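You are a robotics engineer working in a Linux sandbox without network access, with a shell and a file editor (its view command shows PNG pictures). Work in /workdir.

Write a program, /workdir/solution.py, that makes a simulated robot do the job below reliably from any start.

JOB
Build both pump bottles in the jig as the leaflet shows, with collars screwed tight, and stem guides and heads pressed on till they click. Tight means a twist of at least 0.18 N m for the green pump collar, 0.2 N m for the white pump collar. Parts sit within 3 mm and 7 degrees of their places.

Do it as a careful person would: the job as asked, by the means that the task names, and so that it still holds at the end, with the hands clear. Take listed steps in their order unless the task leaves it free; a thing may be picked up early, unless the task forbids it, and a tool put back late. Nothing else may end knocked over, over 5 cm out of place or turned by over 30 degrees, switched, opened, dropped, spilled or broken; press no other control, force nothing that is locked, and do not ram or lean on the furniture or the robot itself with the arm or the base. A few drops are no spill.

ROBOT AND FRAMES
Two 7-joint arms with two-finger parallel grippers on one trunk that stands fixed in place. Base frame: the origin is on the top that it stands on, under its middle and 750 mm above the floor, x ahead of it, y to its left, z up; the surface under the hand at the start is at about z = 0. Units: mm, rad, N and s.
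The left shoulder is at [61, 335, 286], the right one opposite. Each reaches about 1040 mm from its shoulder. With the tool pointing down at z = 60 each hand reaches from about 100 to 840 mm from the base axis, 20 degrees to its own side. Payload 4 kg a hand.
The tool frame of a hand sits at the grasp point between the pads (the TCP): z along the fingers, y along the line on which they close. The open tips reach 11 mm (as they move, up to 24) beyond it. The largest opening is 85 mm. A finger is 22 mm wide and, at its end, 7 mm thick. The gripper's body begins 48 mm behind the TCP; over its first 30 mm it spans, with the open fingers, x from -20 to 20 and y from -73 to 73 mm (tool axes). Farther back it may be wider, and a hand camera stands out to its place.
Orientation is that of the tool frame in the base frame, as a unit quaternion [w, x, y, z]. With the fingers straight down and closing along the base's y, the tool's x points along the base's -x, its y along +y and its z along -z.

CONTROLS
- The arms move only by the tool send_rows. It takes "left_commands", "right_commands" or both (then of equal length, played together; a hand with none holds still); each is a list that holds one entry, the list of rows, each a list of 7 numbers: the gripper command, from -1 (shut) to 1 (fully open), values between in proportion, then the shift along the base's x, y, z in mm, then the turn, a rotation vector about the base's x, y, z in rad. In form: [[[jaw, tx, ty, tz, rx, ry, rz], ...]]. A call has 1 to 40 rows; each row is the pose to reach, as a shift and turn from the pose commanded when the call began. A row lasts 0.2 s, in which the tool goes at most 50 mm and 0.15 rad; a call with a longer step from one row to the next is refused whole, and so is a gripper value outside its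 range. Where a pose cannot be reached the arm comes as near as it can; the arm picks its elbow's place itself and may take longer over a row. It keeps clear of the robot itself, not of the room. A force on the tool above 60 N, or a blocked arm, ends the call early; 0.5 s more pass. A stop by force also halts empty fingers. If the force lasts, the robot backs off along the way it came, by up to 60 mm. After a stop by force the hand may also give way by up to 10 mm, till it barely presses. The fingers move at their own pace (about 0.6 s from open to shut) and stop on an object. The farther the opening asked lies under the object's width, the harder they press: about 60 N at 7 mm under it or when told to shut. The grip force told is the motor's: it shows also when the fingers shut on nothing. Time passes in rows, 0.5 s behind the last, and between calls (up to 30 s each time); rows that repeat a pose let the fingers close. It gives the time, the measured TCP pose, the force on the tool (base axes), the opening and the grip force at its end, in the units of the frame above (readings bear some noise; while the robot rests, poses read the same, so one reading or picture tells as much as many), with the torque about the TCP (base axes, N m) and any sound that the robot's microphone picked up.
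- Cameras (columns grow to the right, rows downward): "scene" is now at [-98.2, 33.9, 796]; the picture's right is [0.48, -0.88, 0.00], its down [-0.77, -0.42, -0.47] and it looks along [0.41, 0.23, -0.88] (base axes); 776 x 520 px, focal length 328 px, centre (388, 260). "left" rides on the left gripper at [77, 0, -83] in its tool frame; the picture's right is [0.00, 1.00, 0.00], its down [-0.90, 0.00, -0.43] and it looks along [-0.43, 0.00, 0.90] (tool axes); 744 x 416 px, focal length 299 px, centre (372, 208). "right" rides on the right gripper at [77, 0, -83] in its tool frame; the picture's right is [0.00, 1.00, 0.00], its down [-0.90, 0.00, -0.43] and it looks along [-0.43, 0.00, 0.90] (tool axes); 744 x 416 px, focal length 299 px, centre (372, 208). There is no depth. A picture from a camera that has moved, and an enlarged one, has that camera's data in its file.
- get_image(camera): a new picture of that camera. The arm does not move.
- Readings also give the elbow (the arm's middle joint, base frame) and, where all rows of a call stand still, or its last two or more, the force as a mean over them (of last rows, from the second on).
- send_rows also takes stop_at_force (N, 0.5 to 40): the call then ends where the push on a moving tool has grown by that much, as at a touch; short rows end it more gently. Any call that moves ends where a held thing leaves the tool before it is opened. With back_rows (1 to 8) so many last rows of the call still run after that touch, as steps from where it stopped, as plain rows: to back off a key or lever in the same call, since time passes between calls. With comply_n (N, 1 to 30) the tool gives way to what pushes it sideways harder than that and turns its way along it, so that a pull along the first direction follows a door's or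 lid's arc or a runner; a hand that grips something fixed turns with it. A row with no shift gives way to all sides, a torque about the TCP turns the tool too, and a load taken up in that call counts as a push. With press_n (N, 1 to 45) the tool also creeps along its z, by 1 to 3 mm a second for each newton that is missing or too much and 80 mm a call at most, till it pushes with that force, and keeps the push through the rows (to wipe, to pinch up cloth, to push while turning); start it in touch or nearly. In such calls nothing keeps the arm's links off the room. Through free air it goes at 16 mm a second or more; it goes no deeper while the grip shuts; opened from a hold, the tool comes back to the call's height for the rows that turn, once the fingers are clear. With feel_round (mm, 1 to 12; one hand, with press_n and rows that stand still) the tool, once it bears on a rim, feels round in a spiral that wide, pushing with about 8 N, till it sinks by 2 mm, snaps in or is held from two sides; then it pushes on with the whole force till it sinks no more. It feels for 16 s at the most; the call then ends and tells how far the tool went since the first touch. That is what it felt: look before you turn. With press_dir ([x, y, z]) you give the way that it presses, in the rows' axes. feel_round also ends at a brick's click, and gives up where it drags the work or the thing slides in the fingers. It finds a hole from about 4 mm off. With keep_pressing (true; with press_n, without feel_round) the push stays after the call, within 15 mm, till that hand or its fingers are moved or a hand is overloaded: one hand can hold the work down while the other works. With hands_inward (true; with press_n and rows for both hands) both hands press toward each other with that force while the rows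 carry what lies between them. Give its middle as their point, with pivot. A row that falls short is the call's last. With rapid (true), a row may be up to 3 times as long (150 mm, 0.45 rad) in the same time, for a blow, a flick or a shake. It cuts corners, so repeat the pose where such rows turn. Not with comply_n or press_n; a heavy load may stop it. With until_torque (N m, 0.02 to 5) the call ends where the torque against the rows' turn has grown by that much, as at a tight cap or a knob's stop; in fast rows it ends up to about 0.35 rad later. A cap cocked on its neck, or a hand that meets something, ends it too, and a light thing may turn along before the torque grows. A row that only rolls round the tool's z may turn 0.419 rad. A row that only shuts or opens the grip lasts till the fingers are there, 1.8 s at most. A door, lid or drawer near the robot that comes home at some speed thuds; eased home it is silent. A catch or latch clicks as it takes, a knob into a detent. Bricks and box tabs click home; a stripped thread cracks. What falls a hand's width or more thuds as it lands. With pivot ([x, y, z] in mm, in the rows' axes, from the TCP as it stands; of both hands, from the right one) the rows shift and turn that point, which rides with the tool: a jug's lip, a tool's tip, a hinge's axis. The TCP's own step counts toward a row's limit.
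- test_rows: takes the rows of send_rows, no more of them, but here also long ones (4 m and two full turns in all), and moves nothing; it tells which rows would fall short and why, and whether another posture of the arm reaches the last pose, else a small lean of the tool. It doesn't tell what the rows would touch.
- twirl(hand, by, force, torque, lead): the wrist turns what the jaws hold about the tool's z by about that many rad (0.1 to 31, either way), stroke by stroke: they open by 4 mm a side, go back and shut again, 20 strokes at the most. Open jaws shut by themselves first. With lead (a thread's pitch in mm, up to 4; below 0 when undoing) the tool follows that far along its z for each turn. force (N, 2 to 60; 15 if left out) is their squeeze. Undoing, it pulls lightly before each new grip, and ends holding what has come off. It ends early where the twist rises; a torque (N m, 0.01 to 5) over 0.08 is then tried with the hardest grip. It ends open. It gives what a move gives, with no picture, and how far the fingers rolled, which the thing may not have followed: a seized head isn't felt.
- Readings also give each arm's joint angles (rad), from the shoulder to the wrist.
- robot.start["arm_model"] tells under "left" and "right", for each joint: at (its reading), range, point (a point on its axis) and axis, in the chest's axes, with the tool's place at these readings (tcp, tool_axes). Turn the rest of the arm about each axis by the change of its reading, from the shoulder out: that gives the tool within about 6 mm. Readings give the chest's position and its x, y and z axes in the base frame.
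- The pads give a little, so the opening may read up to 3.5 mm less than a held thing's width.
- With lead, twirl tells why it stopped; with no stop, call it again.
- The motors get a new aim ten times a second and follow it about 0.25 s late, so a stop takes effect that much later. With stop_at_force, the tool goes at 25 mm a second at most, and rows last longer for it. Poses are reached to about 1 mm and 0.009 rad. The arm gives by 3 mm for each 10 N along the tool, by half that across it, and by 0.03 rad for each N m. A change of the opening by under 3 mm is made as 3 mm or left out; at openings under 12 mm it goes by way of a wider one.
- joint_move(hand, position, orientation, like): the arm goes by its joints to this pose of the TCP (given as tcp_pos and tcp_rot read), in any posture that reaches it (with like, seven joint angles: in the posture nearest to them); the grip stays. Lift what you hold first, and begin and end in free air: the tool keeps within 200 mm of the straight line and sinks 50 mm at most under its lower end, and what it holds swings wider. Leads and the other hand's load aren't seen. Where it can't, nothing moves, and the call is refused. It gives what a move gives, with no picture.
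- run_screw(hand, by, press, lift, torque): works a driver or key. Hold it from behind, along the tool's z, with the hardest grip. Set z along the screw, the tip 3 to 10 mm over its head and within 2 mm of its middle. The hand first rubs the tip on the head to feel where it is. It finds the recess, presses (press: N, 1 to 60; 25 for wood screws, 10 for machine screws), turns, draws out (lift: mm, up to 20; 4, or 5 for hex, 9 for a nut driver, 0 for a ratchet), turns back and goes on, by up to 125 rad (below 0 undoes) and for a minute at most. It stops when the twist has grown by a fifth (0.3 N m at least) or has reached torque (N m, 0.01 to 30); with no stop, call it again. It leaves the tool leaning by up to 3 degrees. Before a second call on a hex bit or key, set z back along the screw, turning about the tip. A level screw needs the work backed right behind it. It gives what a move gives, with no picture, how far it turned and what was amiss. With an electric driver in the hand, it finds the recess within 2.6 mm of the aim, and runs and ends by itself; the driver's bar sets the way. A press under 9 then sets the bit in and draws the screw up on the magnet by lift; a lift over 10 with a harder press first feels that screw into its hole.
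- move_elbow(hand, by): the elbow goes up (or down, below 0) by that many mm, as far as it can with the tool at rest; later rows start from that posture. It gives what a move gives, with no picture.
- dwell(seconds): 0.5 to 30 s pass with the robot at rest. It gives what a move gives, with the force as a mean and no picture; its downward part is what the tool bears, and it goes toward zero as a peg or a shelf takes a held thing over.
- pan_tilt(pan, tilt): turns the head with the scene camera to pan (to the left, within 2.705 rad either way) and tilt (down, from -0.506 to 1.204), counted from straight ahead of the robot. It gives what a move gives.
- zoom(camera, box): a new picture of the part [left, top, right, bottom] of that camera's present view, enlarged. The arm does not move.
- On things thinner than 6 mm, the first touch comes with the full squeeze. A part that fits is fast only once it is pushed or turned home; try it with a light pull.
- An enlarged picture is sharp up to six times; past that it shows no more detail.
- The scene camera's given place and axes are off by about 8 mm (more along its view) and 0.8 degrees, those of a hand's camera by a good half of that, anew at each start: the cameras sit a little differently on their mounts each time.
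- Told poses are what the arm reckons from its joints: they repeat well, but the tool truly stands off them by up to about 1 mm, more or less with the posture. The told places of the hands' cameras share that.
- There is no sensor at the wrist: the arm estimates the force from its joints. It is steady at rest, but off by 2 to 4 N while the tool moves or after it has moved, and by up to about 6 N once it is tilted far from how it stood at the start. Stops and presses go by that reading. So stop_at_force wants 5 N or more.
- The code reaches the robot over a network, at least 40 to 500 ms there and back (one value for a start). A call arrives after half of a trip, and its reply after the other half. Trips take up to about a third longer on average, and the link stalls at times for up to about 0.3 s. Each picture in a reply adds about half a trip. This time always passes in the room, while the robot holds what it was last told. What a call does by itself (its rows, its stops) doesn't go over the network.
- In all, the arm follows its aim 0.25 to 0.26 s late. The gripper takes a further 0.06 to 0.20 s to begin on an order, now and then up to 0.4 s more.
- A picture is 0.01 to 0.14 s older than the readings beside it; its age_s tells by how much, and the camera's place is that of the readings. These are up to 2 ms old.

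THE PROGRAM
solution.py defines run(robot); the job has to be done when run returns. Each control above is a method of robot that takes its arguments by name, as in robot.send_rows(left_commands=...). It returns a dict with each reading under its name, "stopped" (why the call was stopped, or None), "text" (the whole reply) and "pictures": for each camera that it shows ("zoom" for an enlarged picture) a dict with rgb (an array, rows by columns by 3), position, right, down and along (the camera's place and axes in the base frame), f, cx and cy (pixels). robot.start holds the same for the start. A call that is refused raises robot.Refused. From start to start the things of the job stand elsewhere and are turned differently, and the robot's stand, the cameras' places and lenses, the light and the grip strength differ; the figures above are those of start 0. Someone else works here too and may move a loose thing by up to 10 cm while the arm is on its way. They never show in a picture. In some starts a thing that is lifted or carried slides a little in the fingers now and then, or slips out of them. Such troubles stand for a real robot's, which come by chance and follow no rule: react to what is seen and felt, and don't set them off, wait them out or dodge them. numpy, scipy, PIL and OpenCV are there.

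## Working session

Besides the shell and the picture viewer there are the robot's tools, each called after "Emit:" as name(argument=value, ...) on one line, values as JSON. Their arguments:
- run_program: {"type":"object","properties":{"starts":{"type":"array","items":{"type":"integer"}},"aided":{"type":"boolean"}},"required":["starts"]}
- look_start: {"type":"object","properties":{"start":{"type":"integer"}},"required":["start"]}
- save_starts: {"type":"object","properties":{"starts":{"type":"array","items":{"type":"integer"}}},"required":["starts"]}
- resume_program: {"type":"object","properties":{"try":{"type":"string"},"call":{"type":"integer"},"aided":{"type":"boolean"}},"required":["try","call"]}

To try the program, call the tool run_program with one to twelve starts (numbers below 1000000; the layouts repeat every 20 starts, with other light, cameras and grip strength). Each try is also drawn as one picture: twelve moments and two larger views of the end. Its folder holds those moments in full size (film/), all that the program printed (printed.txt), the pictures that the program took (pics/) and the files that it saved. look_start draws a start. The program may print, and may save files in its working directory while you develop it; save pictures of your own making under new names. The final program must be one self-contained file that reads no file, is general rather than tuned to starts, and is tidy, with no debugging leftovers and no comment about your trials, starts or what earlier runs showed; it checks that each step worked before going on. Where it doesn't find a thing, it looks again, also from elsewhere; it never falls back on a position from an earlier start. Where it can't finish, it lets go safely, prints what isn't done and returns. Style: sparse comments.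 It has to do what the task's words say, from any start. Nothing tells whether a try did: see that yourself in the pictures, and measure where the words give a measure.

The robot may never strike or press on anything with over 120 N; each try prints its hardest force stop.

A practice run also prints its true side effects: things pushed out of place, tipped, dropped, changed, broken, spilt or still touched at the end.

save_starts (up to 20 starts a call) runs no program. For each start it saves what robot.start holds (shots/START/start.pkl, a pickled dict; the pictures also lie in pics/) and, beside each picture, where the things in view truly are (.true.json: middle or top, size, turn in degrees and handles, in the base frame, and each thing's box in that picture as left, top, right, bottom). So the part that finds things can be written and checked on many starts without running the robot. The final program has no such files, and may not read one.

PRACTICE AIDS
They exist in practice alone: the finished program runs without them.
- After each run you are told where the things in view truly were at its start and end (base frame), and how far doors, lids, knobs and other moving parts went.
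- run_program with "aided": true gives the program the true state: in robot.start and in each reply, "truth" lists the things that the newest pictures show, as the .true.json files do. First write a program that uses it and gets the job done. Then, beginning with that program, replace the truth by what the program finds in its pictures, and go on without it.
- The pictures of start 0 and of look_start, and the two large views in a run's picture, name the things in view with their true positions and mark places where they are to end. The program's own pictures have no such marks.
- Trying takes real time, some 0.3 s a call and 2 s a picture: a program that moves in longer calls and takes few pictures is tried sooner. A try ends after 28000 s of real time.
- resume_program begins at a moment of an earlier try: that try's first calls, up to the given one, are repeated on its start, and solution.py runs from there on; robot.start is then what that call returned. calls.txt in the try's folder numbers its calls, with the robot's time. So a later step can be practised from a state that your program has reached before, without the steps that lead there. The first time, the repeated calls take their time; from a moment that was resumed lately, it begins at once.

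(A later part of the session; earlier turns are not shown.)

```bash
cd /workdir && cat src/e_arm.py src/spy.py
```

```text
# ---------------------------------------------------------------- one arm and its camera

CAMERA_PLACE = vec(76.5, 0, -83)
TOOL_DOWN = np.diag([-1., 1., -1.])
PARKED = vec(0, -.42, 0, 1.35, 0, .95, 0)
SWIVELS = 0., -.45, .45
ALL_ROUND = np.arange(16) * np.pi / 8


class Arm:
    """One hand; p and R are the pose that it is commanded to."""

    def __init__(self, robot, side, readings):
        self.robot, self.side, self.readings = robot, side, readings
        self.opening, self.failed = self.gap, []
        self.held, self.hold, self.grip_height = None, None, 0.
        self.resync()
        picture = robot.start['pictures'][side]
        self.mount = self.R.T @ View(picture).axes
        self.lens = picture['f'], vec(picture['cx'], picture['cy'])
        self.correction, self.cast = np.zeros(6), np.zeros(3)
        self.first_view, self.first_gap = self.view(picture), self.gap

    @property
    def gap(self):
        return float(self.read('finger_gap'))

    def read(self, name):
        return np.array(self.readings[f'{self.side}_{name}'], float)

    def joints(self):
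        return self.read('joint angles') * JOINT_SIGNS[self.side]

    def measured(self):
        return self.read('tcp_pos'), Rotation.from_quat(np.roll(self.read('tcp_rot'), -1)).as_matrix()

    def resync(self):
        self.p, self.R = self.measured()

    def call(self, control, **arguments):
        reply = getattr(self.robot, control)(**arguments)
        self.readings.update(reply)
        return reply

    def rows(self, steps, **options):
        """Sends rows of shift and turn; returns the reply."""
        jaw = float(np.clip(self.opening / 42.5 - 1, -1, 1))
        reply = self.call('send_rows', **{self.side + '_commands': [[[jaw, *map(float, s)] for s in steps]]}, **options)
        if reply['stopped'] or 'press_n' in options:
            self.resync()
        else:
            self.p, self.R = self.p + steps[-1][:3], turn(steps[-1][3:]) @ self.R
        return reply

    def line(self, p, R=None, step=40., **options):
        """Goes straight to a pose; returns why it stopped short, if it did."""
        change = np.r_[p - self.p, np.zeros(3) if R is None else rotvec(R @ self.R.T)]
        count = int(np.clip(np.ceil(max(norm(change[:3]) / step, norm(change[3:]) / .12)), 1, 39))
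        return self.rows(np.outer(np.minimum(np.arange(1, count + 2) / count, 1), change), **options)['stopped']

    def move(self, p, R=None):
        """Goes straight through free air."""
        stopped = self.line(p, R, 30.)
        if stopped or norm(self.read('tcp_pos') - p) > 6:
            self.resync()
            raise Trouble(f"the {self.side} hand did not get through ({stopped or 'it fell short'})")

    def touch(self, p, step):
        """Goes straight on, slowly, till it meets something; returns whether it did."""
        start, R, way = self.p, self.R, unit(p - self.p)
        if not self.line(p, step=step, stop_at_force=7):
            return False
        self.p, self.R = start + way * ((self.p - start) @ way), R
        return True

    def wobble(self, point):
        """Presses lightly while the tool rocks round a point."""
        turns, lever = np.r_[.06 * heading(np.arange(9) * np.pi / 3), np.zeros((2, 3))], point - self.p
        self.rows(np.c_[lever - turn(turns) @ lever, turns], press_n=6, press_dir=[0, 0, -1])

    def grip(self, opening):
        self.opening = opening
        self.rows(np.zeros((2, 6)))

    def ease(self):
        """Rises till the hand bears on nothing."""
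        for _ in range(5):
            push = self.read('ft_force')[2]
            if push < 4:
                break
            self.line(self.p + .3 * push * UP)

    def clasp(self, part, hold):
        """Shuts the fingers on a part, which squares it between them."""
        self.grip(hold.width - 8.5 if hold is BELLY else 0)
        p, R = self.measured()
        held = part.carried(-R.T @ p, R.T)
        squared = rotvec(swing(held.R[:, 2], unit(held.R[:, 2] * vec(1, 0, 1))))
        self.held, self.hold = moved(held, np.r_[0, -held.middle()[1], 0, squared]), hold
        self.grip_height = self.grasp()[0][2]
        note('   gap', self.gap, self.read('grasp_force'), held.middle())  #dbg

    def holds(self):
        return self.held is not None and abs(self.gap - self.hold.width) < 3.5

    def holding(self):
        """The held part where it is now."""
        if not self.holds():
            raise Trouble(f'the {self.held} is not between the fingers')
        return self.held.carried(*self.measured())

    def grasp(self):
        """The tool's place and axes in the held part's frame."""
        return -self.held.R.T @ self.held.foot, self.held.R.T

    def pose_for(self, foot, axes):
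        """The tool's pose that gives the held part this foot and these axes; a round part keeps its roll."""
        R = axes @ self.held.R.T if self.held.kind is HEAD else swing(self.R @ self.held.R[:, 2], axes[:, 2]) @ self.R
        return foot - R @ self.held.foot, R

    def release(self):
        """Lets go of the held part and returns it."""
        self.ease()
        part, self.held = self.holding(), None
        self.grip(self.hold.width + 10)
        return part

    def jump(self, p, R, u):
        """Goes by the joints, to the posture nearest to u."""
        quaternion = np.roll(Rotation.from_matrix(R).as_quat(), 1)
        reply = self.call('joint_move', hand=self.side, position=p.tolist(), orientation=quaternion.tolist(),
                          like=(u * JOINT_SIGNS[self.side]).tolist())
        self.p, self.R = p, R
        if reply['stopped']:
            self.resync()
            raise Trouble(f"the {self.side} arm was stopped on its way ({reply['stopped']})")

    def look(self, X):
        """An enlarged picture that takes in the points X."""
        f, middle = self.lens
        q = (X - self.p - self.R @ CAMERA_PLACE) @ self.R @ self.mount
        uv = np.clip(q[:, :2] / np.maximum(q[:, 2:], 1) * f + middle, 0, 2 * middle)
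        half = middle * np.clip((np.ptp(uv, axis=0) / 2 / middle).max(), 1 / 6, 1)
        centre = np.clip((uv.min(0) + uv.max(0)) / 2, half, 2 * middle - half)
        reply = self.call('zoom', camera=self.side, box=np.r_[centre - half, centre + half].tolist())
        return self.view(reply['pictures']['zoom'])

    def view(self, picture):
        view = View(picture, cast=self.cast)
        p, R = self.read('tcp_pos'), view.axes @ self.mount.T
        view.hand, view.told = (p, R), (p + R @ CAMERA_PLACE, view.axes)
        view.screens = finger_boxes(p, R, self.gap)
        view.correct(self.correction)
        view.index = len(self.robot.log) - 1  #dbg
        return view

    def spheres(self, p, R, elbow, wrist, gap, load=None):
        """The hand, the arm and a load as spheres, for each pose."""
        hand, radii = hand_spheres(gap)
        if load:
            hand, radii = (np.concatenate(pair) for pair in zip((hand, radii), load.spheres()))
        links, link_radii = arm_spheres(self.side, elbow, wrist)
        return np.concatenate([p[..., None, :] + hand @ R.swapaxes(-1, -2), links], -2), np.r_[radii, link_radii]

    def solids(self):
        wrist = self.p - HAND * self.R[:, 2]
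        X, radii = self.spheres(self.p, self.R, self.read('elbow'), wrist, self.gap, self.held)
        return [ball(x, r + 10) for x, r in zip(X, radii)] + [ball(self.p, self.gap / 2 + 25)]

    def postures(self, p, R, gap, solids, swivels=SWIVELS):
        """For each swivel and pose: joint angles, the margin to the arm's limits and the room round hand and arm."""
        results = []
        for swivel in swivels:
            u, margin = inverse(self.side, p, R, swivel)
            room = np.full(len(p), -1.)
            ok = margin > 0
            if ok.any():
                room[ok] = clearance(*self.spheres(*forward(self.side, u[ok]), gap), solids)
            results.append((u, margin, room))
        return [np.array(column) for column in zip(*results)]

    def all_paths(self, stops, R, gap, solids, swivels=SWIVELS):
        """For each swivel and each straight path through stops (count, n, 3): the postures along it, and its cost."""
        stops = np.concatenate([stops[:1]] + [[(a + b) / 2, b] for a, b in zip(stops, stops[1:])])
        shape = len(swivels), *stops.shape[:2]
        u, margin, room = self.postures(stops.reshape(-1, 3), np.tile(R, (len(stops), 1, 1)), gap, solids, swivels)
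        u, margin, room = u.reshape(*shape, 7), margin.reshape(shape).min(1), room.reshape(shape).min(1)
        cramped = sum(np.maximum(125 - norm(stops[0, :, :2] - shoulder[:2]), 0) for shoulder in SHOULDER.values()) / 5
        return u, (awkwardness(u).max(1) + .5 * np.abs(swivels)[:, None] + np.maximum(20 - margin, 0) / 10 + tightness(room) + cramped
                   + 99 * ((margin < 2) | (abs(np.diff(u, axis=1)).max((1, 3)) > .9)))

    def paths(self, stops, R, gap, solids):
        """The best first posture for each path, and its cost."""
        u, cost = self.all_paths(stops, R, gap, solids)
        return u[cost.argmin(0), 0, np.arange(len(R))], cost.min(0)

    def room_on_way(self, stops, solids):
        """By how much the swings through these postures are roomier than they need be."""
        u = np.concatenate([a + np.linspace(0, 1, 25)[:, None] * (b - a) for a, b in zip(stops, stops[1:])])
        p, R, elbow, wrist = forward(self.side, u)
        tips = p[:, None] + finger_points(self.gap) @ R.swapaxes(-1, -2)
        room = np.minimum(clearance(*self.spheres(p, R, elbow, wrist, self.gap, self.held), solids),
                          clearance(tips, 5, solids))
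        return room.min() - min(14, room[0] - 2, max(room[-1], -6) - 2)

    def routes(self, start, end, solids):
        """The free ways between two postures, as lists of postures to pass; the direct one first."""
        def toward_park(u, share):
            return u + share * (np.r_[PARKED[:6], u[6]] - u)
        middle = (start + end) / 2
        detours = np.random.default_rng(0).normal(size=(150, 7)) * np.outer(np.linspace(.05, .5, 150), [1, 1, 0, 1, 0, 1, 0])
        ways = [[]] + [[u] for u in middle + detours if .4 < u[3] < 2.4 and abs(u[5]) < 1.9]
        ways += [[toward_park(start, share), toward_park(end, share)] for share in (.15, .3, .6)] + [[toward_park(middle, 1)]]
        narrow = []
        for way in ways:
            room = self.room_on_way([start, *way, end], solids)
            if room >= 0:
                yield way
            elif room > -10:
                narrow.append((room, way))
        yield from (way for _, way in sorted(narrow, key=lambda pair: -pair[0]))

    def travel(self, p, R, u, solids):
        """Goes by the joints to a pose; returns False if there is no way."""
        for _ in range(3):
            start = self.joints()
            for way in islice(self.routes(start, u, solids), 12):
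                try:
                    for via in way:
                        self.jump(*forward(self.side, via)[:2], via)
                    self.jump(p, R, u)
                    return True
                except self.robot.Refused as refusal:
                    note('refused', refusal)  #dbg
                    if abs(self.joints() - start).max() > .01:
                        break
            else:
                break
        return False

    def parked(self):
        return abs(self.joints() - PARKED)[:6].max() < .2

    def park(self, solids):
        u = np.r_[PARKED[:6], np.clip(self.joints()[6], -2, 2)]
        if self.parked() or self.travel(*forward(self.side, u)[:2], u, solids):
            return
        self.line(self.p + 80 * UP * (self.p[2] < 400))
        if not self.travel(*forward(self.side, u)[:2], u, solids):
            raise Trouble(f'the {self.side} arm cannot get out of the way')

    def vantage(self, target, distance, side, rolls, solids, slants=(2, 15, 28, 40)):
        """Brings the camera to look at a target from about the given side (a unit vector), with about one of the rolls."""
        azimuths = np.arange(12 if any(slants) else 1) * np.pi / 6
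        azimuth, slant, roll = grid(azimuths, np.radians(slants), ALL_ROUND).reshape(-1, 3).T
        out = heading(azimuth) * np.sin(slant)[:, None] + UP * np.cos(slant)[:, None]
        R = swing(UP, out) @ about(2, roll) @ np.diag([1., -1., -1.]) @ about(0, -.22) @ self.mount.T
        p = target + distance * out - R @ (CAMERA_PLACE + self.mount @ self.correction[:3])
        u, margin, room = self.postures(p, R, self.gap, solids)
        behind_trunk = (p - HAND * R[:, :, 2])[:, 0] < -40
        cost = (3 * norm(out - side) + abs(wrap(np.subtract.outer(roll, rolls))).min(1) + .15 * abs(u - self.joints()).max(-1)
                + awkwardness(u) + .3 * np.abs(SWIVELS)[:, None] + 99 * ((margin < 12) | (room < 15) | behind_trunk))
        for k, i in zip(*cheapest(cost, 30)):
            if self.travel(p[i], R[i], u[k, i], solids):
                return
        raise Trouble(f'the {self.side} camera cannot get a view')

import sys, pickle, time, traceback
np.set_printoptions(precision=2, suppress=True, linewidth=220)
_spy = None
def note(*a):
    print('[%d %.0fs]' % (len(_spy.log), _spy.now) if _spy else '', *a, flush=True)
class Spy:
    def __init__(s, robot):
        s._r = robot; s.start = robot.start; s.Refused = robot.Refused; s.now = 0
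        s.log = [('start', {}, s._slim(robot.start))]; s.truth = {}
    def _slim(s, r):
        r = dict(r)
        r['pictures'] = {k: {a: b for a, b in p.items() if a != 'rgb'} for k, p in (r.get('pictures') or {}).items()}
        return r
    def __getattr__(s, name):
        f = getattr(s._r, name)
        def g(**k):
            try: r = f(**k)
            except s.Refused as e:
                s.log.append((name, k, str(e))); raise
            s.log.append((name, k, s._slim(r))); s.now = r.get('time', s.now)
            x = [l for l in r['text'].split('\n') if l.startswith('heard') or l.startswith('stopped') and 'asked' not in l or 'leant' in l]
            if x: note('   TEXT', name, x)
            return r
        return g
_run = run
def run(robot):
    global _spy
    so = sys.stdout; sys.stdout = open('out.txt', 'w'); _spy = Spy(robot); t0 = time.process_time()
    try: _run(_spy)
    except Exception: traceback.print_exc(file=sys.stdout)
    finally:
        note('cpu %.0f' % (time.process_time() - t0))
        pickle.dump(_spy.log, open('log.pkl', 'wb')); sys.stdout.close(); sys.stdout = so
        print(''.join(l[:200] for l in open('out.txt').readlines()[-2:]))
```

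```bash
cd /workdir && cat src/f_plan.py
```

```text
# ---------------------------------------------------------------- choosing how to take a part and how to put it in

HOVER, SHOVE, APART, MEETING = 55., 95., 100., vec(350, 0, 370)
LYING, LEANING = (-np.pi / 2, np.pi / 2), (-2.4, -2, -1.2, -.8, -.4, .4, .8, 1.2, 2, 2.4, np.pi)


@dataclass
class Placing:
    cost: float
    start: tuple        # the pose and posture from which the hand first looks at the place
    foot: np.ndarray    # where the part is put, and its axes there
    axes: np.ndarray


@dataclass
class Plan:
    cost: float
    arm: Arm
    part: Part
    hold: Hold
    grip: tuple         # the tool's place and axes in the part's frame
    opening: float
    start: tuple        # the pose and posture from which the hand first looks at the part


def ball_grips(slants):
    """A ball can also be taken by a corner of the pads."""
    spin, slant, aside = grid(np.arange(24) * np.pi / 12, slants, [0, -7, 7]).reshape(-1, 3).T
    R = about(2, spin) @ TOOL_DOWN @ about(1, slant)
    p = (BALL.hold.levels[0] + 5) * UP - (tip_reach(BALL.width) - 5) * R[:, :, 2] + aside[:, None] * R[:, :, 0]
    return p, R, 1 + 3 * abs(slant) + abs(aside) / 5


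def grips(part, hold, slants):
    """Tool places and axes in a part's frame, and the cost of each."""
    slants, by_heel = sorted({sign * slant for slant in slants for sign in (-1, 1)}), hold is not part.kind.hold
    if part.kind is BALL:
        return ball_grips(slants)
    axes = (part.flipped() if by_heel else part).R
    across = np.cross(UP, axes[:, 2]) if lean(axes[:, 2]) > .05 else vec(0, 1, 0)
    spins = [0, np.pi] if hold is HEAD.hold else np.arctan2(*(across @ axes)[1::-1]) + np.arange(24) * np.pi / 12
    spin, slant, rank, depth = grid(spins, slants, range(len(hold.levels)), [1.5, 3, 5]).reshape(-1, 4).T
    cos, sin = np.cos(slant) + 1e-9, abs(np.sin(slant)) + 1e-9
    height = np.take(hold.levels, rank.astype(int)) + depth * cos + PAD_HALF * sin - 5 * (cos + sin - 1)
    above = np.minimum(hold.top - height, PAD_HALF / sin)
    touch = above + np.minimum(depth / cos, PAD_HALF / sin)
    R = about(2, spin) @ TOOL_DOWN @ about(1, slant)
    p = height[:, None] * UP - (tip_reach(hold.width) - depth)[:, None] * R[:, :, 2]
    tilt = lean(-(axes @ R)[:, :, 2])
    cost = 1.5 * abs(slant) + .7 * tilt + .3 * rank + np.maximum(12 - touch, 0) / 10 + np.maximum(4 - depth - above * cos, 0) ** 2 / 2
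    useful = (touch > 5) & (tilt < 1.15) & ((slant != 0) | (depth == 3))
    if by_heel:
        p, R, cost = part.kind.height * UP + p @ about(0, np.pi), about(0, np.pi) @ R, cost + tilt - 1.5 * abs(slant)
        useful &= R[:, 2, 0] < .3       # the camera must leave the part's top to the other hand
    return p[useful], R[useful], cost[useful]


def finger_room(p, R, gaps, solids):
    """The least room round the fingers, at these openings and on their way in."""
    tips = np.concatenate([finger_points(gap) for gap in gaps] + [finger_points(gaps[0]) - 25 * UP])
    return clearance(p[:, None] + tips @ R.swapaxes(1, 2), 0, solids, 8.)


def tried_before(arm, R):
    """The cost of tool axes like those with which the arm has just failed."""
    return sum(2 * ((R * tried).sum((1, 2)) > 2.7) for tried in arm.failed)


def outlook(p, R, lowest, ceiling, back):
    """A pose over p where what hangs lowest under the tool clears the ceiling, drawn back so that the camera looks down."""
    p = p - back * unit(R[..., 0] * vec(1, 1, 0))
    return p + np.maximum(ceiling - lowest - p[..., 2], 0)[..., None] * UP


def lowest(R, points):
    return (R[..., 2, :] @ points.T).min(-1)


def rest_height(kind, p, R):
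    """How far down a part can be brought by a tool at p with axes R in its frame."""
    if kind not in (BALL, SPRING, PISTON):
        return kind.rest
    return max(kind.rest, MOUTH + 1.5 - p[2] - lowest(R, finger_points(kind.width)))


def into_pump(kind, axis, spout_axes):
    """A goal: for any grip, the feet and axes with which a part may end in a pump, and their costs."""
    slants = (0, -.2, .2) if kind is BALL else (0,)
    turns = np.concatenate([about(2, np.arange(24) * np.pi / 12) @ about(1, slant) for slant in slants])
    turns = spout_axes[None] if kind is HEAD else turns
    return lambda grip: (np.tile(vec(*axis, rest_height(kind, *grip)), (len(turns), 1)), turns, 3 * lean(turns[:, :, 2]))


def onto_table(kind, spots, costs, slants=None):
    """A goal: on one of these spots, at one of the slants; without any, upright if the part can stand, or else lying."""
    slants = slants or (LYING if kind is CHAMBER else (0,))
    spot, slant, roll = grid(range(len(spots)), slants, np.arange(12) * np.pi / 6).reshape(-1, 3).T
    spot = spot.astype(int)

    def goal(grip):
        turns = about(2, roll) @ about(1, slant) @ about(2, np.arctan2(grip[1][0, 1], grip[1][1, 1]))
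        feet = spots[spot] - turns[:, :, 2] * vec(1, 1, 0) * kind.height / 2 - lowest(turns, np.concatenate(kind.pieces))[:, None] * UP
        tips = (feet + turns @ grip[0])[:, 2] + lowest(turns @ grip[1], finger_points(kind.width))
        drop = np.maximum(.5 - tips, 0)
        return feet + drop[:, None] * UP, turns, costs[spot] + 2 * drop + 99 * (drop > 8)
    return goal


def held_out(taker):
    """A goal: in mid-air, with the top toward the other arm."""
    azimuth, rise = grid(np.sign(SHOULDER[taker.side][1]) * vec(1, 1.57, 2.15), [-.6, 0, .6, 1.2]).reshape(-1, 2).T
    axes = heading(azimuth) * np.cos(rise)[:, None] + np.outer(np.sin(rise), UP)
    turns = (swing(UP, axes)[:, None] @ about(2, np.arange(12) * np.pi / 6)).reshape(-1, 3, 3)
    return lambda grip: (MEETING - turns @ grip[0] - 40 * turns[:, :, 2], turns, np.zeros(len(turns)))


def placing(arm, kind, grip, goal, ceiling, solids, posture):
    """The best way to bring a part so gripped to a goal, coming from this posture; None if there is none."""
    feet, turns, cost = goal(grip)
    p, R = feet + turns @ grip[0], turns @ grip[1]
    below = lowest(R, (np.concatenate(kind.pieces) - grip[0]) @ grip[1])
    first = outlook(p, R, below, ceiling, 45)
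    u, reach = arm.paths(np.stack([first, outlook(p, R, below, ceiling - 12, 0), p]), R, kind.width + 10, solids)
    cost = cost + reach + .15 * abs(u - posture).max(1)
    for j in cheapest(cost, 1)[0]:
        return Placing(cost[j], (first[j], R[j], u[j]), feet[j], turns[j])


def plans(arm, part, hold, slants, goal, ceiling, solids, at_goal):
    """Some of the arm's best ways to take a part so that it can be brought to a goal."""
    grip_p, grip_R, cost = grips(part, hold, slants)
    p, R = part.foot + grip_p @ part.R.T, part.R @ grip_R
    openings = hold.width + vec(13, 7, 4.2)
    room = np.array([finger_room(p, R, [gap, hold.width], solids) for gap in openings])
    squeeze = vec(0, .4, 1.5)[:, None] + np.maximum(5 - room, 0) / 3 + np.maximum(1.8 - room, 0) + 2 * np.maximum(.5 - room, 0)
    cost, narrow = cost + squeeze.min(0) + tried_before(arm, R), squeeze.argmin(0)
    free = np.flatnonzero(room.max(0) > -.6)
    if not len(free):
        return
    hover = p - HOVER * R[:, :, 2]
    first, over = (outlook(hover, R, lowest(R, finger_points(openings[0])), ceiling, back) for back in (80, 0))
    lifted = p + (ceiling - part.lowest()) * UP
    u, reach = arm.paths(np.stack([first, over, hover, p, lifted])[:, free], R[free], openings[0], solids)
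    cost = cost[free] + reach + .15 * abs(u - arm.joints()).max(1)
    found = 0
    for k in cheapest(cost, 300)[0]:
        i = free[k]
        way = np.r_[np.linspace(over[i], hover[i], 12), np.linspace(lifted[i], p[i] + 15 * UP, 12)]
        if finger_room(way, R[i][None], [openings[narrow[i]]], solids).min() < 0:
            continue
        onward = placing(arm, part.kind, (grip_p[i], grip_R[i]), goal, ceiling, at_goal, u[k])
        if onward:
            yield Plan(cost[k] + onward.cost, arm, part, hold, (grip_p[i], grip_R[i]), openings[narrow[i]], (first[i], R[i], u[k]))
            found += 1
            if found == 10:
                return


def handovers(giver, taker, goal, ceiling, solids, at_goal):
    """Ways to pass a part on toward a goal: the cost, where the giver offers it, where the taker starts, and its grip."""
    kind, grasp = giver.held.kind, giver.grasp()
    feet, turns, _ = held_out(taker)(grasp)

    def side_of(arm, grip, gap):
        p, R = feet + turns @ grip[0], turns @ grip[1]
        (u,), (cost,) = arm.all_paths(np.stack([p - APART * R[:, :, 2], p]), R, gap, solids, [0.])
        return p, R, u, cost, arm.spheres(*forward(arm.side, u[-1]), gap)
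    offer_p, offer_R, offer_u, offer_cost, (centres, sizes) = side_of(giver, grasp, giver.gap)
    for slant in kind.hold.slants[:4]:
        grip_p, grip_R, grip_cost = grips(Part(kind, giver.held.colour), kind.hold, [slant])
        room = finger_room(grip_p, grip_R, [kind.width + 13, kind.width], finger_boxes(*grasp, giver.gap))
        grip_cost = grip_cost + np.maximum(6 - room, 0) / 2 + 99 * (room < .5)
        for i in cheapest(grip_cost, 6)[0]:
            grip = grip_p[i], grip_R[i]
            p, R, u, cost, (X, radii) = side_of(taker, grip, kind.width + 13)
            cost = cost + offer_cost + tightness((norm(X[:, :, None] - centres[:, None]) - radii[:, None] - sizes).min((1, 2)) - 10)
            for j in cheapest(cost, 1)[0]:
                onward = placing(taker, kind, grip, goal, ceiling, at_goal, u[-1, j])
                yield (grip_cost[i] + cost[j] + (onward.cost if onward else 20), (offer_p[j], offer_R[j], offer_u[-1, j]),
                       (p[j] - APART * R[j, :, 2], R[j], u[0, j]), grip)


def level_rolls(slants, count):
    """Tool axes with the fingers level, by slant and then clockwise all round."""
    slant, roll = grid(slants, np.arange(count) * -2 * np.pi / count).reshape(-1, 2).T
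    return about(2, roll) @ about(1, slant) @ TOOL_DOWN


def shoves(arm, part, ceiling, solids):
    """The arm's best way, if any, to push a part into the open with the back of a finger; only half as far where it may snag."""
    R = np.repeat(level_rolls([0, -.4, .4, -.8, .8], 24), 3, 0)
    way, X, aside = R[:, :, 1], part.points(), np.resize([0, -1, 1], len(R))
    tips = finger_points(0) @ R.swapaxes(1, 2)
    weights = np.exp(-tips[..., 2:] / 3)
    p = part.middle() + (((X - part.middle()) @ way.T).min(0) - 19)[:, None] * way - (tips * weights).sum(1) / weights.sum(1)
    p += np.cross(UP, way) * aside[:, None] * min(part.kind.width / 2, 7)
    p[:, 2] = part.lowest() + 2 - tips[..., 2].min(1)
    steps = np.linspace(0, SHOVE, 12)[:, None, None] * way
    room = np.min([finger_room(p + step, R, [0], solids) for step in steps], 0)
    lane = clearance(X[::8] + steps[:, :, None] + UP, 0, solids).min(0)
    snags = [solid for solid in solids if isinstance(solid, Rod)]
    snagged = clearance(X[::8] + steps[1:, :, None], 0, snags).min(0) < 5
    open_ground = clearance(X[::8] + steps[-1, :, None], 0, solids[1:], 40.)
    first = outlook(p, R, lowest(R, finger_points(0)), ceiling, 0)
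    u, cost = arm.paths(np.stack([first, p, p + steps[-1]]), R, 0, solids)
    cost += 2 * lean(-R[:, :, 2]) + abs(aside) + (40 - open_ground) / 10 + 4 * snagged + tried_before(arm, R)
    cost += 99 * ((room < 1) | (lane < -1.5))
    for j in cheapest(cost, 1)[0]:
        yield cost[j], arm, part, (first[j], R[j], u[j]), p[j], SHOVE / (1 + snagged[j])


# ---------------------------------------------------------------- choosing how to screw a collar on

COLLAR_GAP, PITCH, ROLLS = 40., 4., 32


def wrench_place(axis, foot, R):
    """Where the tool is when it has these axes and grips a collar with its foot at that height."""
    return vec(*axis, foot + 9) - (tip_reach(COLLAR.width) - 6) * R[..., 2]


def descents(arm, p, R, gap, ceiling, solids):
    """Ways straight down to these poses: where they start, and for each swivel their postures and costs."""
    first = outlook(p, R, lowest(R, finger_points(gap)), ceiling - 6, 0)
    u, cost = arm.all_paths(np.stack([first, p]), R, gap, solids, np.linspace(-.9, .9, 7))
    room = finger_room(p, R, [gap], solids)
    return first, u, cost + 99 * (room < 2) + (8 - room) / 6 + tried_before(arm, R)


def wary(radii):
    """The robot wants more room between its two elbows than their size asks for."""
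    return radii + 6 * (radii > 55)


def screwings(holder, turner, axis, ceiling, solids):
    """Pairs of a hold on a bottle's body and a stroke on its collar, with their costs."""
    hold_R = level_rolls(np.outer([-1, 1], [.75, .83, .92, 1.05]).ravel(), 72)
    turn_R = level_rolls([0, -.2, .2, -.4, .4, -.6, .6], ROLLS)
    hold_p = vec(*axis, 58) - 9 * hold_R[:, :, 2]
    hold_first, hold_u, hold_cost = descents(holder, hold_p, hold_R, 85, ceiling, solids)
    turn_first, turn_u, turn_cost = descents(turner, wrench_place(axis, COLLAR.seat, turn_R), turn_R, COLLAR_GAP, ceiling, solids)
    turn_cost = turn_cost + 2 * lean(-turn_R[:, :, 2])
    free = turn_cost < 99
    p, R, elbow, wrist = forward(turner.side, turn_u.swapaxes(1, 2)[free])
    X, radii = turner.spheres(p, R, elbow, wrist, COLLAR_GAP)
    tips = p[..., None, :] + finger_points(COLLAR_GAP)[::3] @ R.swapaxes(-1, -2)
    X, radii = np.concatenate([X, tips], -2), np.r_[wary(radii), np.zeros(tips.shape[-2])]
    steps = np.arange(2, 8)
    for k, i in zip(*cheapest(hold_cost + 99 * (not free.any()), 150)):
        centres, sizes = holder.spheres(*forward(holder.side, hold_u[k, -1, i]), 60)
        room = ((cdist(X.reshape(-1, 3), centres) - wary(sizes)).min(1).reshape(X.shape[:-1]) - radii).min((1, 2))
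        cost = turn_cost.copy()
        cost[free] += 1.3 * tightness(room)
        cost = cost.reshape(len(cost), -1, ROLLS)
        worst = np.maximum.accumulate([np.roll(cost, -n, -1) for n in range(steps[-1] + 1)])[steps]
        worst = worst.reshape(len(steps), *free.shape) + 8 / steps[:, None, None]
        for n, m, j in zip(*cheapest(worst, 1)):
            yield (hold_cost[k, i] + worst[n, m, j], holder, (hold_first[i], hold_R[i], hold_u[k, 0, i]), hold_p[i],
                   (turn_first[j], turn_R[j], turn_u[m, 0, j]), steps[n] * 2 * np.pi / ROLLS)
```

```bash
cd /workdir && cat src/g_room.py
```

```text
# ---------------------------------------------------------------- finding the way round the work

COLOURS = ('blue', 'green'), ('brown', 'white')
SMALL_PARTS, TALL_PARTS, PATCH = vec(70, -195, 0), vec(60, 175, 0), vec(150, 125)
PEGS = (-100, 5.5, 14), (-60, 4.2, 19), (-20, 8, 19), (100, 4, 19)


class Pump:
    """A socket of the jig and what has been put into it."""

    def __init__(self, glass, trim, socket):
        self.glass, self.trim = glass, trim
        self.parts = {SOCKET: Part(SOCKET, glass, socket.copy())}
        self.axis = socket[:2].copy()
        self.turned, self.twist, self.tight = 0., 0., False

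    def model(self, kind):
        colours = {BOTTLE: self.glass, CHAMBER: 'cream', PISTON: 'cream', BALL: 'steel', SPRING: 'steel'}
        return Part(kind, colours.get(kind, self.trim), bare=CHAMBER_BARE * (kind is CHAMBER))

    def fitted(self, kind, axes):
        """The part as it looks when it has just been put in."""
        foot = vec(*self.axis, kind.rest if kind is COLLAR else kind.seat)
        return Part(kind, self.model(kind).colour, foot, axes, {CHAMBER: CHAMBER_BARE, PISTON: 32.}.get(kind, 0.))

    def shift(self, shift):
        self.axis = self.axis + shift[:2]
        for part in self.parts.values():
            part.foot = part.foot + shift


class Bench:
    """Both arms, and what is known of the things round them."""

    def __init__(self, robot):
        self.robot, self.readings = robot, dict(robot.start)
        self.arms = [Arm(robot, side, self.readings) for side in SHOULDER]
        self.left, self.right = self.arms
        self.fixed = [block((-300, -1200, -200), (1200, 1200, 0)), Rod(vec(0, 0, 0), vec(0, 0, 130), 65),
                      Rod(vec(0, 0, 0), vec(-40, 0, 850), 45)]
        self.fixed += [Rod(s * vec(1, 1, 0), s + 30 * UP, 58) for s in SHOULDER.values()]
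        self.fittings, self.loose, self.pumps, self.pedestals = {}, [], [], []
        self.last_seen, self.fallen, self.vanished = {}, set(), []
        self.jig_doubted = self.jig_checked = False
        self.warmth = -.27

    def other(self, arm):
        return self.arms[arm is self.left]

    def known(self):
        return self.loose + [part for pump in self.pumps for part in pump.parts.values() if part.kind is not SOCKET]

    def ceiling(self):
        """The height over which things are carried."""
        return max([141] + [part.points()[:, 2].max() for part in self.known()]) + 18

    def solids(self, arm=None, without=()):
        things = self.fixed + [s for group in self.fittings.values() for s in group]
        things += [s for part in self.known() if part not in without for s in part.solids()]
        return things + (self.other(arm).solids() if arm else [])

    def make_way(self, arm):
        self.other(arm).park(self.solids(self.other(arm)))

    def set_jig(self, sockets):
        self.sockets, self.jig = sockets, sockets.mean(0) * vec(1, 1, 0)
        along = unit(sockets[0] - sockets[1])
        self.jig_axes = np.stack([np.cross(along, UP), along, UP], 1)
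        self.spout_axes = self.jig_axes @ about(2, np.pi / 2)
        self.fittings['jig'] = [Box(self.jig + UP * JIG_TOP / 2, self.jig_axes, (50.5, 90.5, JIG_TOP / 2))]

    def find_jig(self):
        """Finds the jig, the wall and the leaflet roughly, with the head's camera."""
        view = View(self.robot.start['pictures']['scene'])
        pan, tilt = self.readings['head pan, tilt']
        for turned in (0, .35, -.35, None):
            sockets = find_rings(view, vec(300, 100, 0), 500, 2.)
            if sockets is not None:
                break
            if turned is None:
                raise Trouble('the jig is not to be seen')
            if not turned:
                for arm in self.arms:
                    arm.park(self.solids(arm))
            self.robot.pan_tilt(pan=pan + turned, tilt=tilt)
            view = View(self.robot.get_image(camera='scene')['pictures']['scene'])
        self.set_jig(sockets)
        (_, wall, into_wall), (_, leaflet, into_leaflet) = room_borders(view, self.jig)
        axes = np.stack([into_wall, np.cross(UP, into_wall), UP], 1)
        self.fittings['wall'] = [Box(wall + 195 * into_wall, axes, (200, 1500, 1500))]
        axes = np.stack([into_leaflet, np.cross(UP, into_leaflet), UP], 1) @ about(1, .38)
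        self.fittings['leaflet'] = [Box(leaflet + 292 * axes[:, 0], axes, (300, 900, 310))]
        self.fittings['clutter'] = [block((170, -1100, 0), (1100, self.jig[1] - 430, 270))]
        self.fittings['parts board'] = [block(self.jig + vec(-200, -400, 0), self.jig + vec(300, -90, 70))]
        self.fittings['rack'] = [block(self.jig + vec(-130, 90, 0), self.jig + vec(300, 400, 145))]

    def bounds(self):
        """The solids in which no part can lie; the wall and the leaflet are only roughly known."""
        (wall,), (leaflet,) = self.fittings['wall'], self.fittings['leaflet']
        fences = [Box(box.centre + doubt * box.R[:, 0], box.R, box.half) for box, doubt in ((wall, 40), (leaflet, 18))]
        return self.fixed + fences + self.fittings['jig'] + [solid for part in self.known() for solid in part.solids()]

    def calibrate(self, arm):
        """Fits the camera's mounting and the jig's place to views of the two rings."""
        self.make_way(arm)
        views, edges = [], []
        roll = np.pi / 2 if arm is self.left else -np.pi / 2
        for way, shift in ((1, -115), (1, 55), (-1, 55), (-1, -115), (0, -80), (0, 30), (2, -30)):
            arm.vantage(self.jig + vec(0, shift, JIG_TOP), 235, UP, [way * roll], self.solids(arm))
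            view = arm.look(self.jig + grid([-65, 65], [-105, 105], [JIG_TOP]).reshape(-1, 3) @ self.jig_axes.T)
            rough = find_rings(view, self.jig, 140, 1.)
            note('cal', arm.side, arm.p, arm.joints(), rough is not None)  #dbg
            if rough is None:
                continue
            views.append(view)
            edges.append([ring_edge(view, centre) for centre in rough])
            if len(views) >= 4:
                arm.first_view.correct(fit_rings(views[-4:], edges[-4:], rough)[1])
                sockets, correction, misfit = fit_rings(views[-4:], edges[-4:], rough, more=pad_misfit(arm.first_view, arm.first_gap))
                if misfit < .5 and abs(correction).max() < 25:
                    self.set_jig(sockets)
                    bare = sockets.mean(0) + grid([-44, -40, 40, 44], [-6, 0, 6], [0]).reshape(-1, 3) @ self.jig_axes.T
                    arm.correction = correction
                    arm.cast = np.median([tones(view.rectified(bare)) for view in views], (0, 1)) * vec(0, 1, 1)
                    note('fit', sockets[:, :2].ravel(), correction, arm.cast, round(misfit, 3))  #dbg
                    return
        raise Trouble(f'the {arm.side} camera does not see the jig well')

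    def follow_jig(self, arm):
        """Where there is doubt, looks whether the jig has been moved; what stands in it goes along."""
        if not self.jig_doubted:
            return
        self.jig_doubted, self.jig_checked = False, True
        self.make_way(arm)
        arm.vantage(self.jig + JIG_TOP * UP, 380, UP, ALL_ROUND[::4], self.solids(arm))
        view = arm.look(self.jig + grid([-200, 200], [-200, 200], [JIG_TOP]).reshape(-1, 3))
        rough = find_rings(view, self.jig, 230, 1.)
        if rough is not None:
            sockets, _, misfit = fit_rings([view], [[ring_edge(view, centre) for centre in rough]], rough, arm.correction)
            note('jig', sockets - self.sockets, misfit)  #dbg
            if misfit < .8 and norm(sockets - self.sockets).max() > 2:
                for pump, shift in zip(self.pumps, sockets - self.sockets):
                    pump.shift(shift)
                self.set_jig(sockets)

    def views_of(self, arm, centre, half):
        """Pictures of a level patch from four sides."""
        self.make_way(arm)
        corners, views = centre + grid([-half[0], half[0]], [-half[1], half[1]], [0]).reshape(-1, 3), []
        for azimuth in np.radians([-45, 45, 135, -135]):
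            arm.vantage(centre, max(2.6 * half[1], 230) + centre[2] / 2, unit(UP + .55 * heading(azimuth)), [0, np.pi], self.solids(arm))
            views.append(develop(arm.look(corners), centre, self.warmth))
        return views

    def find_board(self, views, centre):
        """Finds the parts board by its outline; its pedestals bear the balls, and colours are judged against it."""
        span = np.arange(-250, 250, 1.)
        X = grid(centre[0] + span, centre[1] + span, [BOARD_TOP])[:, :, 0]
        mask = (hull(views, 'not wood', X) > .6) & (clearance(X[..., None, :], 0, self.fittings['jig'] + self.fittings['leaflet']) > 5)
        mask = cv2.morphologyEx(np.uint8(mask), cv2.MORPH_OPEN, cv2.getStructuringElement(cv2.MORPH_ELLIPSE, (81, 81)))
        for contour in cv2.findContours(mask, cv2.RETR_EXTERNAL, cv2.CHAIN_APPROX_NONE)[0]:
            corners = cv2.boxPoints(cv2.minAreaRect(contour))[:, ::-1] + X[0, 0, :2]
            short, long = sorted(np.diff(corners[:3], axis=0), key=norm)
            note('board', corners.mean(0), norm(long), norm(short), np.degrees(np.arctan2(long[1], long[0])))  #dbg
            if abs(norm(long) - 244) < 12 and abs(norm(short) - 124) < 12 and corners[:, 1].mean() < self.jig[1]:
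                middle, axes = vec(*corners.mean(0), 0), about(2, wrap(2 * np.arctan2(long[1], long[0])) / 2)
                places = {x: [middle + axes @ vec(x, y, 0) for y in (-35, 25)] for x, _, _ in PEGS}
                self.fittings['parts board'] = [Box(middle, axes, (122, 62, BOARD_TOP))]
                self.fittings['pegs'] = [Rod(foot, foot + top * UP, radius) for x, radius, top in PEGS for foot in places[x]]
                self.pedestals = [foot + BALL_FOOT * UP for foot in places[PEGS[0][0]]]
                top = middle + grid(np.arange(-112, 113, 4), np.arange(-52, 53, 4), [BOARD_TOP]).reshape(-1, 3) @ axes.T
                warm = [sample(view.tones, view.project(top)) @ vec(0, 1, -1) for view in views]
                self.warmth = np.percentile(warm, 35)
                note('warmth', round(self.warmth, 3))  #dbg
                for view in views:
                    develop(view, centre, self.warmth)
                return

    def find_rack(self):
        """Places the rack by the chambers that hang in it."""
        feet = [part.foot * vec(1, 1, 0) for part in self.loose if part.kind is CHAMBER and lean(part.R[:, 2]) < .2]
        if len(feet) == 2 and abs(norm(feet[0] - feet[1]) - 70) < 4:
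            along, middle = unit(feet[0] - feet[1]), (feet[0] + feet[1]) / 2
            axes = np.stack([np.cross(along, UP), along, UP], 1)
            self.fittings['rack'] = [Box(middle + (RACK_TOP - 3) * UP, axes, (30, 70, 3))]
            self.fittings['rack posts'] = [Box(middle + axes @ vec(0, y, 62), axes, (28, 6, 62)) for y in (-62, 62)]
        elif feet and 'rack posts' not in self.fittings:
            self.fittings['rack'] = [Rod(foot, foot + RACK_TOP * UP, 45) for foot in feet]

    def screens(self, without=()):
        boxes = self.fittings['jig'] + (self.fittings['rack'] if 'rack posts' in self.fittings else [])
        return boxes + [box for part in self.known() if part not in without for box in part.screens()]

    def missing(self, *kinds):
        """Models of the parts of these kinds whose place is not known."""
        models = [pump.model(kind) for pump in self.pumps for kind in ORDER]
        for part in self.known() + [arm.held for arm in self.arms if arm.held]:
            models.remove(next(model for model in models if str(model) == str(part)))
        return [model for model in models if model.kind in kinds]

    def at_place(self, part):
        return [other for other in self.loose if norm(other.middle() - part.middle()) < 5]

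    def forget(self, part, taken=False):
        """Notes that a loose part is no longer at its place."""
        self.loose = [other for other in self.loose if other not in self.at_place(part)]
        self.last_seen[part.kind] = part.middle()
        self.vanished += [part] * (not taken)

    def suspicion(self, part):
        """How often such a part has been found gone from this place."""
        return sum(other.kind is part.kind and norm(other.middle() - part.middle()) < 8 for other in self.vanished)

    def survey(self, centre, kinds, tumbled=False):
        """Looks over a patch of the table for the missing parts of some kinds, and for those that have left it."""
        tall = tumbled or BOTTLE in kinds or CHAMBER in kinds
        arm = self.left if centre[1] > self.jig[1] - 60 else self.right
        views = self.views_of(arm, vec(*centre[:2], 70 if tall else 15), PATCH)
        self.find_board(views, centre)
        for part in self.loose:
            screens = self.screens([part])
            if (abs(part.middle() - centre)[:2] < PATCH).all() and (support(part, views, screens)[1] > 15).sum() > 2:
                if rating(refined(part, views, screens), views, screens) < .3 and part.kind is not BALL:
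                    note('gone', part, part.foot)  #dbg
                    self.forget(part)
                    kinds = [*kinds, part.kind]
        if self.missing(BALL) and BALL in kinds:
            self.find_balls(views)
        low, high = vec(*centre[:2] - PATCH - 45, 1), vec(*centre[:2] + PATCH + 45, 200 if tumbled else 146 if tall else 64)
        for group in ([CHAMBER], [kind for kind in ORDER if kind not in (CHAMBER, BALL)]):
            solids = self.bounds()
            found = search(self.missing(*set(group) & set(kinds)), views, low, high, solids, self.screens(), tumbled)
            self.admit([part for part in found if self.borne(part, solids)])
            self.find_rack()
        if tumbled and self.missing(BALL) and BALL in kinds:
            self.find_strays(views, centre)

    def borne(self, part, solids):
        """Whether a part so placed would neither stick in something nor float."""
        X = part.points()
        stuck = min(clearance(X, 0, solids), part.lowest()) < -3.5
        return not stuck and (part.lowest() < CHAMBER_FOOT + 3 or clearance(X, 0, self.solids()) < 3)

    def admit(self, found):
        """Takes the likeliest of the parts found for the missing ones."""
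        for part in found:
            part.score -= .15 * self.suspicion(part)
        self.found = found  #dbg
        for part in sorted(found, key=lambda part: -part.score + .3 * (part.kind is SPRING)):
            wanted = str(part) in map(str, self.missing(part.kind))
            if wanted and part.score > .45 and not any(overlap(part, other) or overlap(other, part) for other in self.loose):
                note('found', part, part.foot, part.R[:, 2], round(part.score, 2))  #dbg
                self.loose.append(part)
                for box in self.fittings['leaflet']:
                    box.centre = box.centre + max(5 - box.distance(part.points()).min(), 0) * box.R[:, 0]

    def find_balls(self, views):
        screens = self.screens()
        for part in [refined(Part(BALL, 'steel', foot), views, screens) for foot in self.pedestals]:
            note('ball', part.foot, rating(part, views, screens))  #dbg
            likely = rating(part, views, screens) >= .25 * (self.suspicion(part) + (BALL in self.last_seen))
            if self.missing(BALL) and likely and not any(overlap(part, other) for other in self.loose):
                self.loose.append(part)

    def find_strays(self, views, centre):
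        """Looks for balls that have rolled over the table, the board or the jig."""
        X = vec(*centre[:2], BALL.height / 2) + grid(*[np.arange(-half, half, 1.5) for half in PATCH + 60], [0]).reshape(-1, 3)
        for name, top in (('parts board', BOARD_TOP), ('jig', JIG_TOP)):
            X[clearance(X[:, None], 0, self.fittings[name]) < 0] += top * UP
        X = X[clearance(X[:, None], 0, self.bounds() + self.fittings['parts board'] + self.fittings.get('pegs', [])) > 2.5]
        scores, found = ball_scores(views, X, self.screens()), []
        for _ in range(5):
            near = norm(X - X[scores.argmax()]) < 10
            middle = np.average(X[near], 0, np.maximum(scores[near] - .8 * scores.max(), 1e-9))
            found.append(Part(BALL, 'steel', middle - BALL.height / 2 * UP))
            found[-1].score, scores[near] = ramp(scores.max(), 0, .17), 0
        note('strays', [(part.foot, round(part.score, 2)) for part in found])  #dbg
        self.admit(found)

    def hunt(self, kind, patches=None):
        """Looks for the missing parts of a kind, where one was last seen and then farther round."""
        usual, opposite = self.jig + ([TALL_PARTS, SMALL_PARTS] if kind in (BOTTLE, CHAMBER) else [SMALL_PARTS, TALL_PARTS])
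        centres = [self.last_seen.get(kind, usual), usual, self.jig + vec(30, 0, 0)]
        centres += [usual + shift for shift in (vec(-130, 0, 0), vec(130, 0, 0), (usual - self.jig) * vec(0, .6, 0))]
        centres += [opposite, self.jig + vec(-130, 60, 0), vec(140, -130, 0)]
        for k, centre in enumerate(centres[:patches]):
            if self.missing(kind):
                try:
                    self.survey(centre, [kind], k > 0 or kind in self.fallen)
                except Trouble as trouble:
                    print(trouble)

    def free_spots(self, near):
        """A few bare places on the table with room round them and away from the pumps, and their costs."""
        X = self.jig + grid(np.arange(-80, 201, 20), np.arange(-340, 100, 20), [0]).reshape(-1, 3)
        room = clearance(X[:, None] + 3 * UP, 0, self.solids()[1:], 70.)
        apart = np.min([norm(X[:, :2] - pump.axis) for pump in self.pumps], 0)
        cost = (70 - room) / 10 + np.maximum(150 - apart, 0) / 20 + norm((X - near)[:, :2]) / 150 + 99 * (room < 35)
        chosen = []
        for i in cheapest(cost, 200)[0]:
            if len(chosen) < 4 and all(norm(X[i] - X[k]) > 70 for k in chosen):
                chosen.append(i)
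        return X[chosen], cost[chosen]

    def explore(self):
        self.find_jig()
        self.calibrate(self.right)
        self.pumps = [Pump(glass, trim, socket) for (glass, trim), socket in zip(COLOURS, self.sockets)]
        self.survey(self.jig + SMALL_PARTS, ORDER[2:])
        self.calibrate(self.left)
        self.survey(self.jig + TALL_PARTS, ORDER[:2])
```

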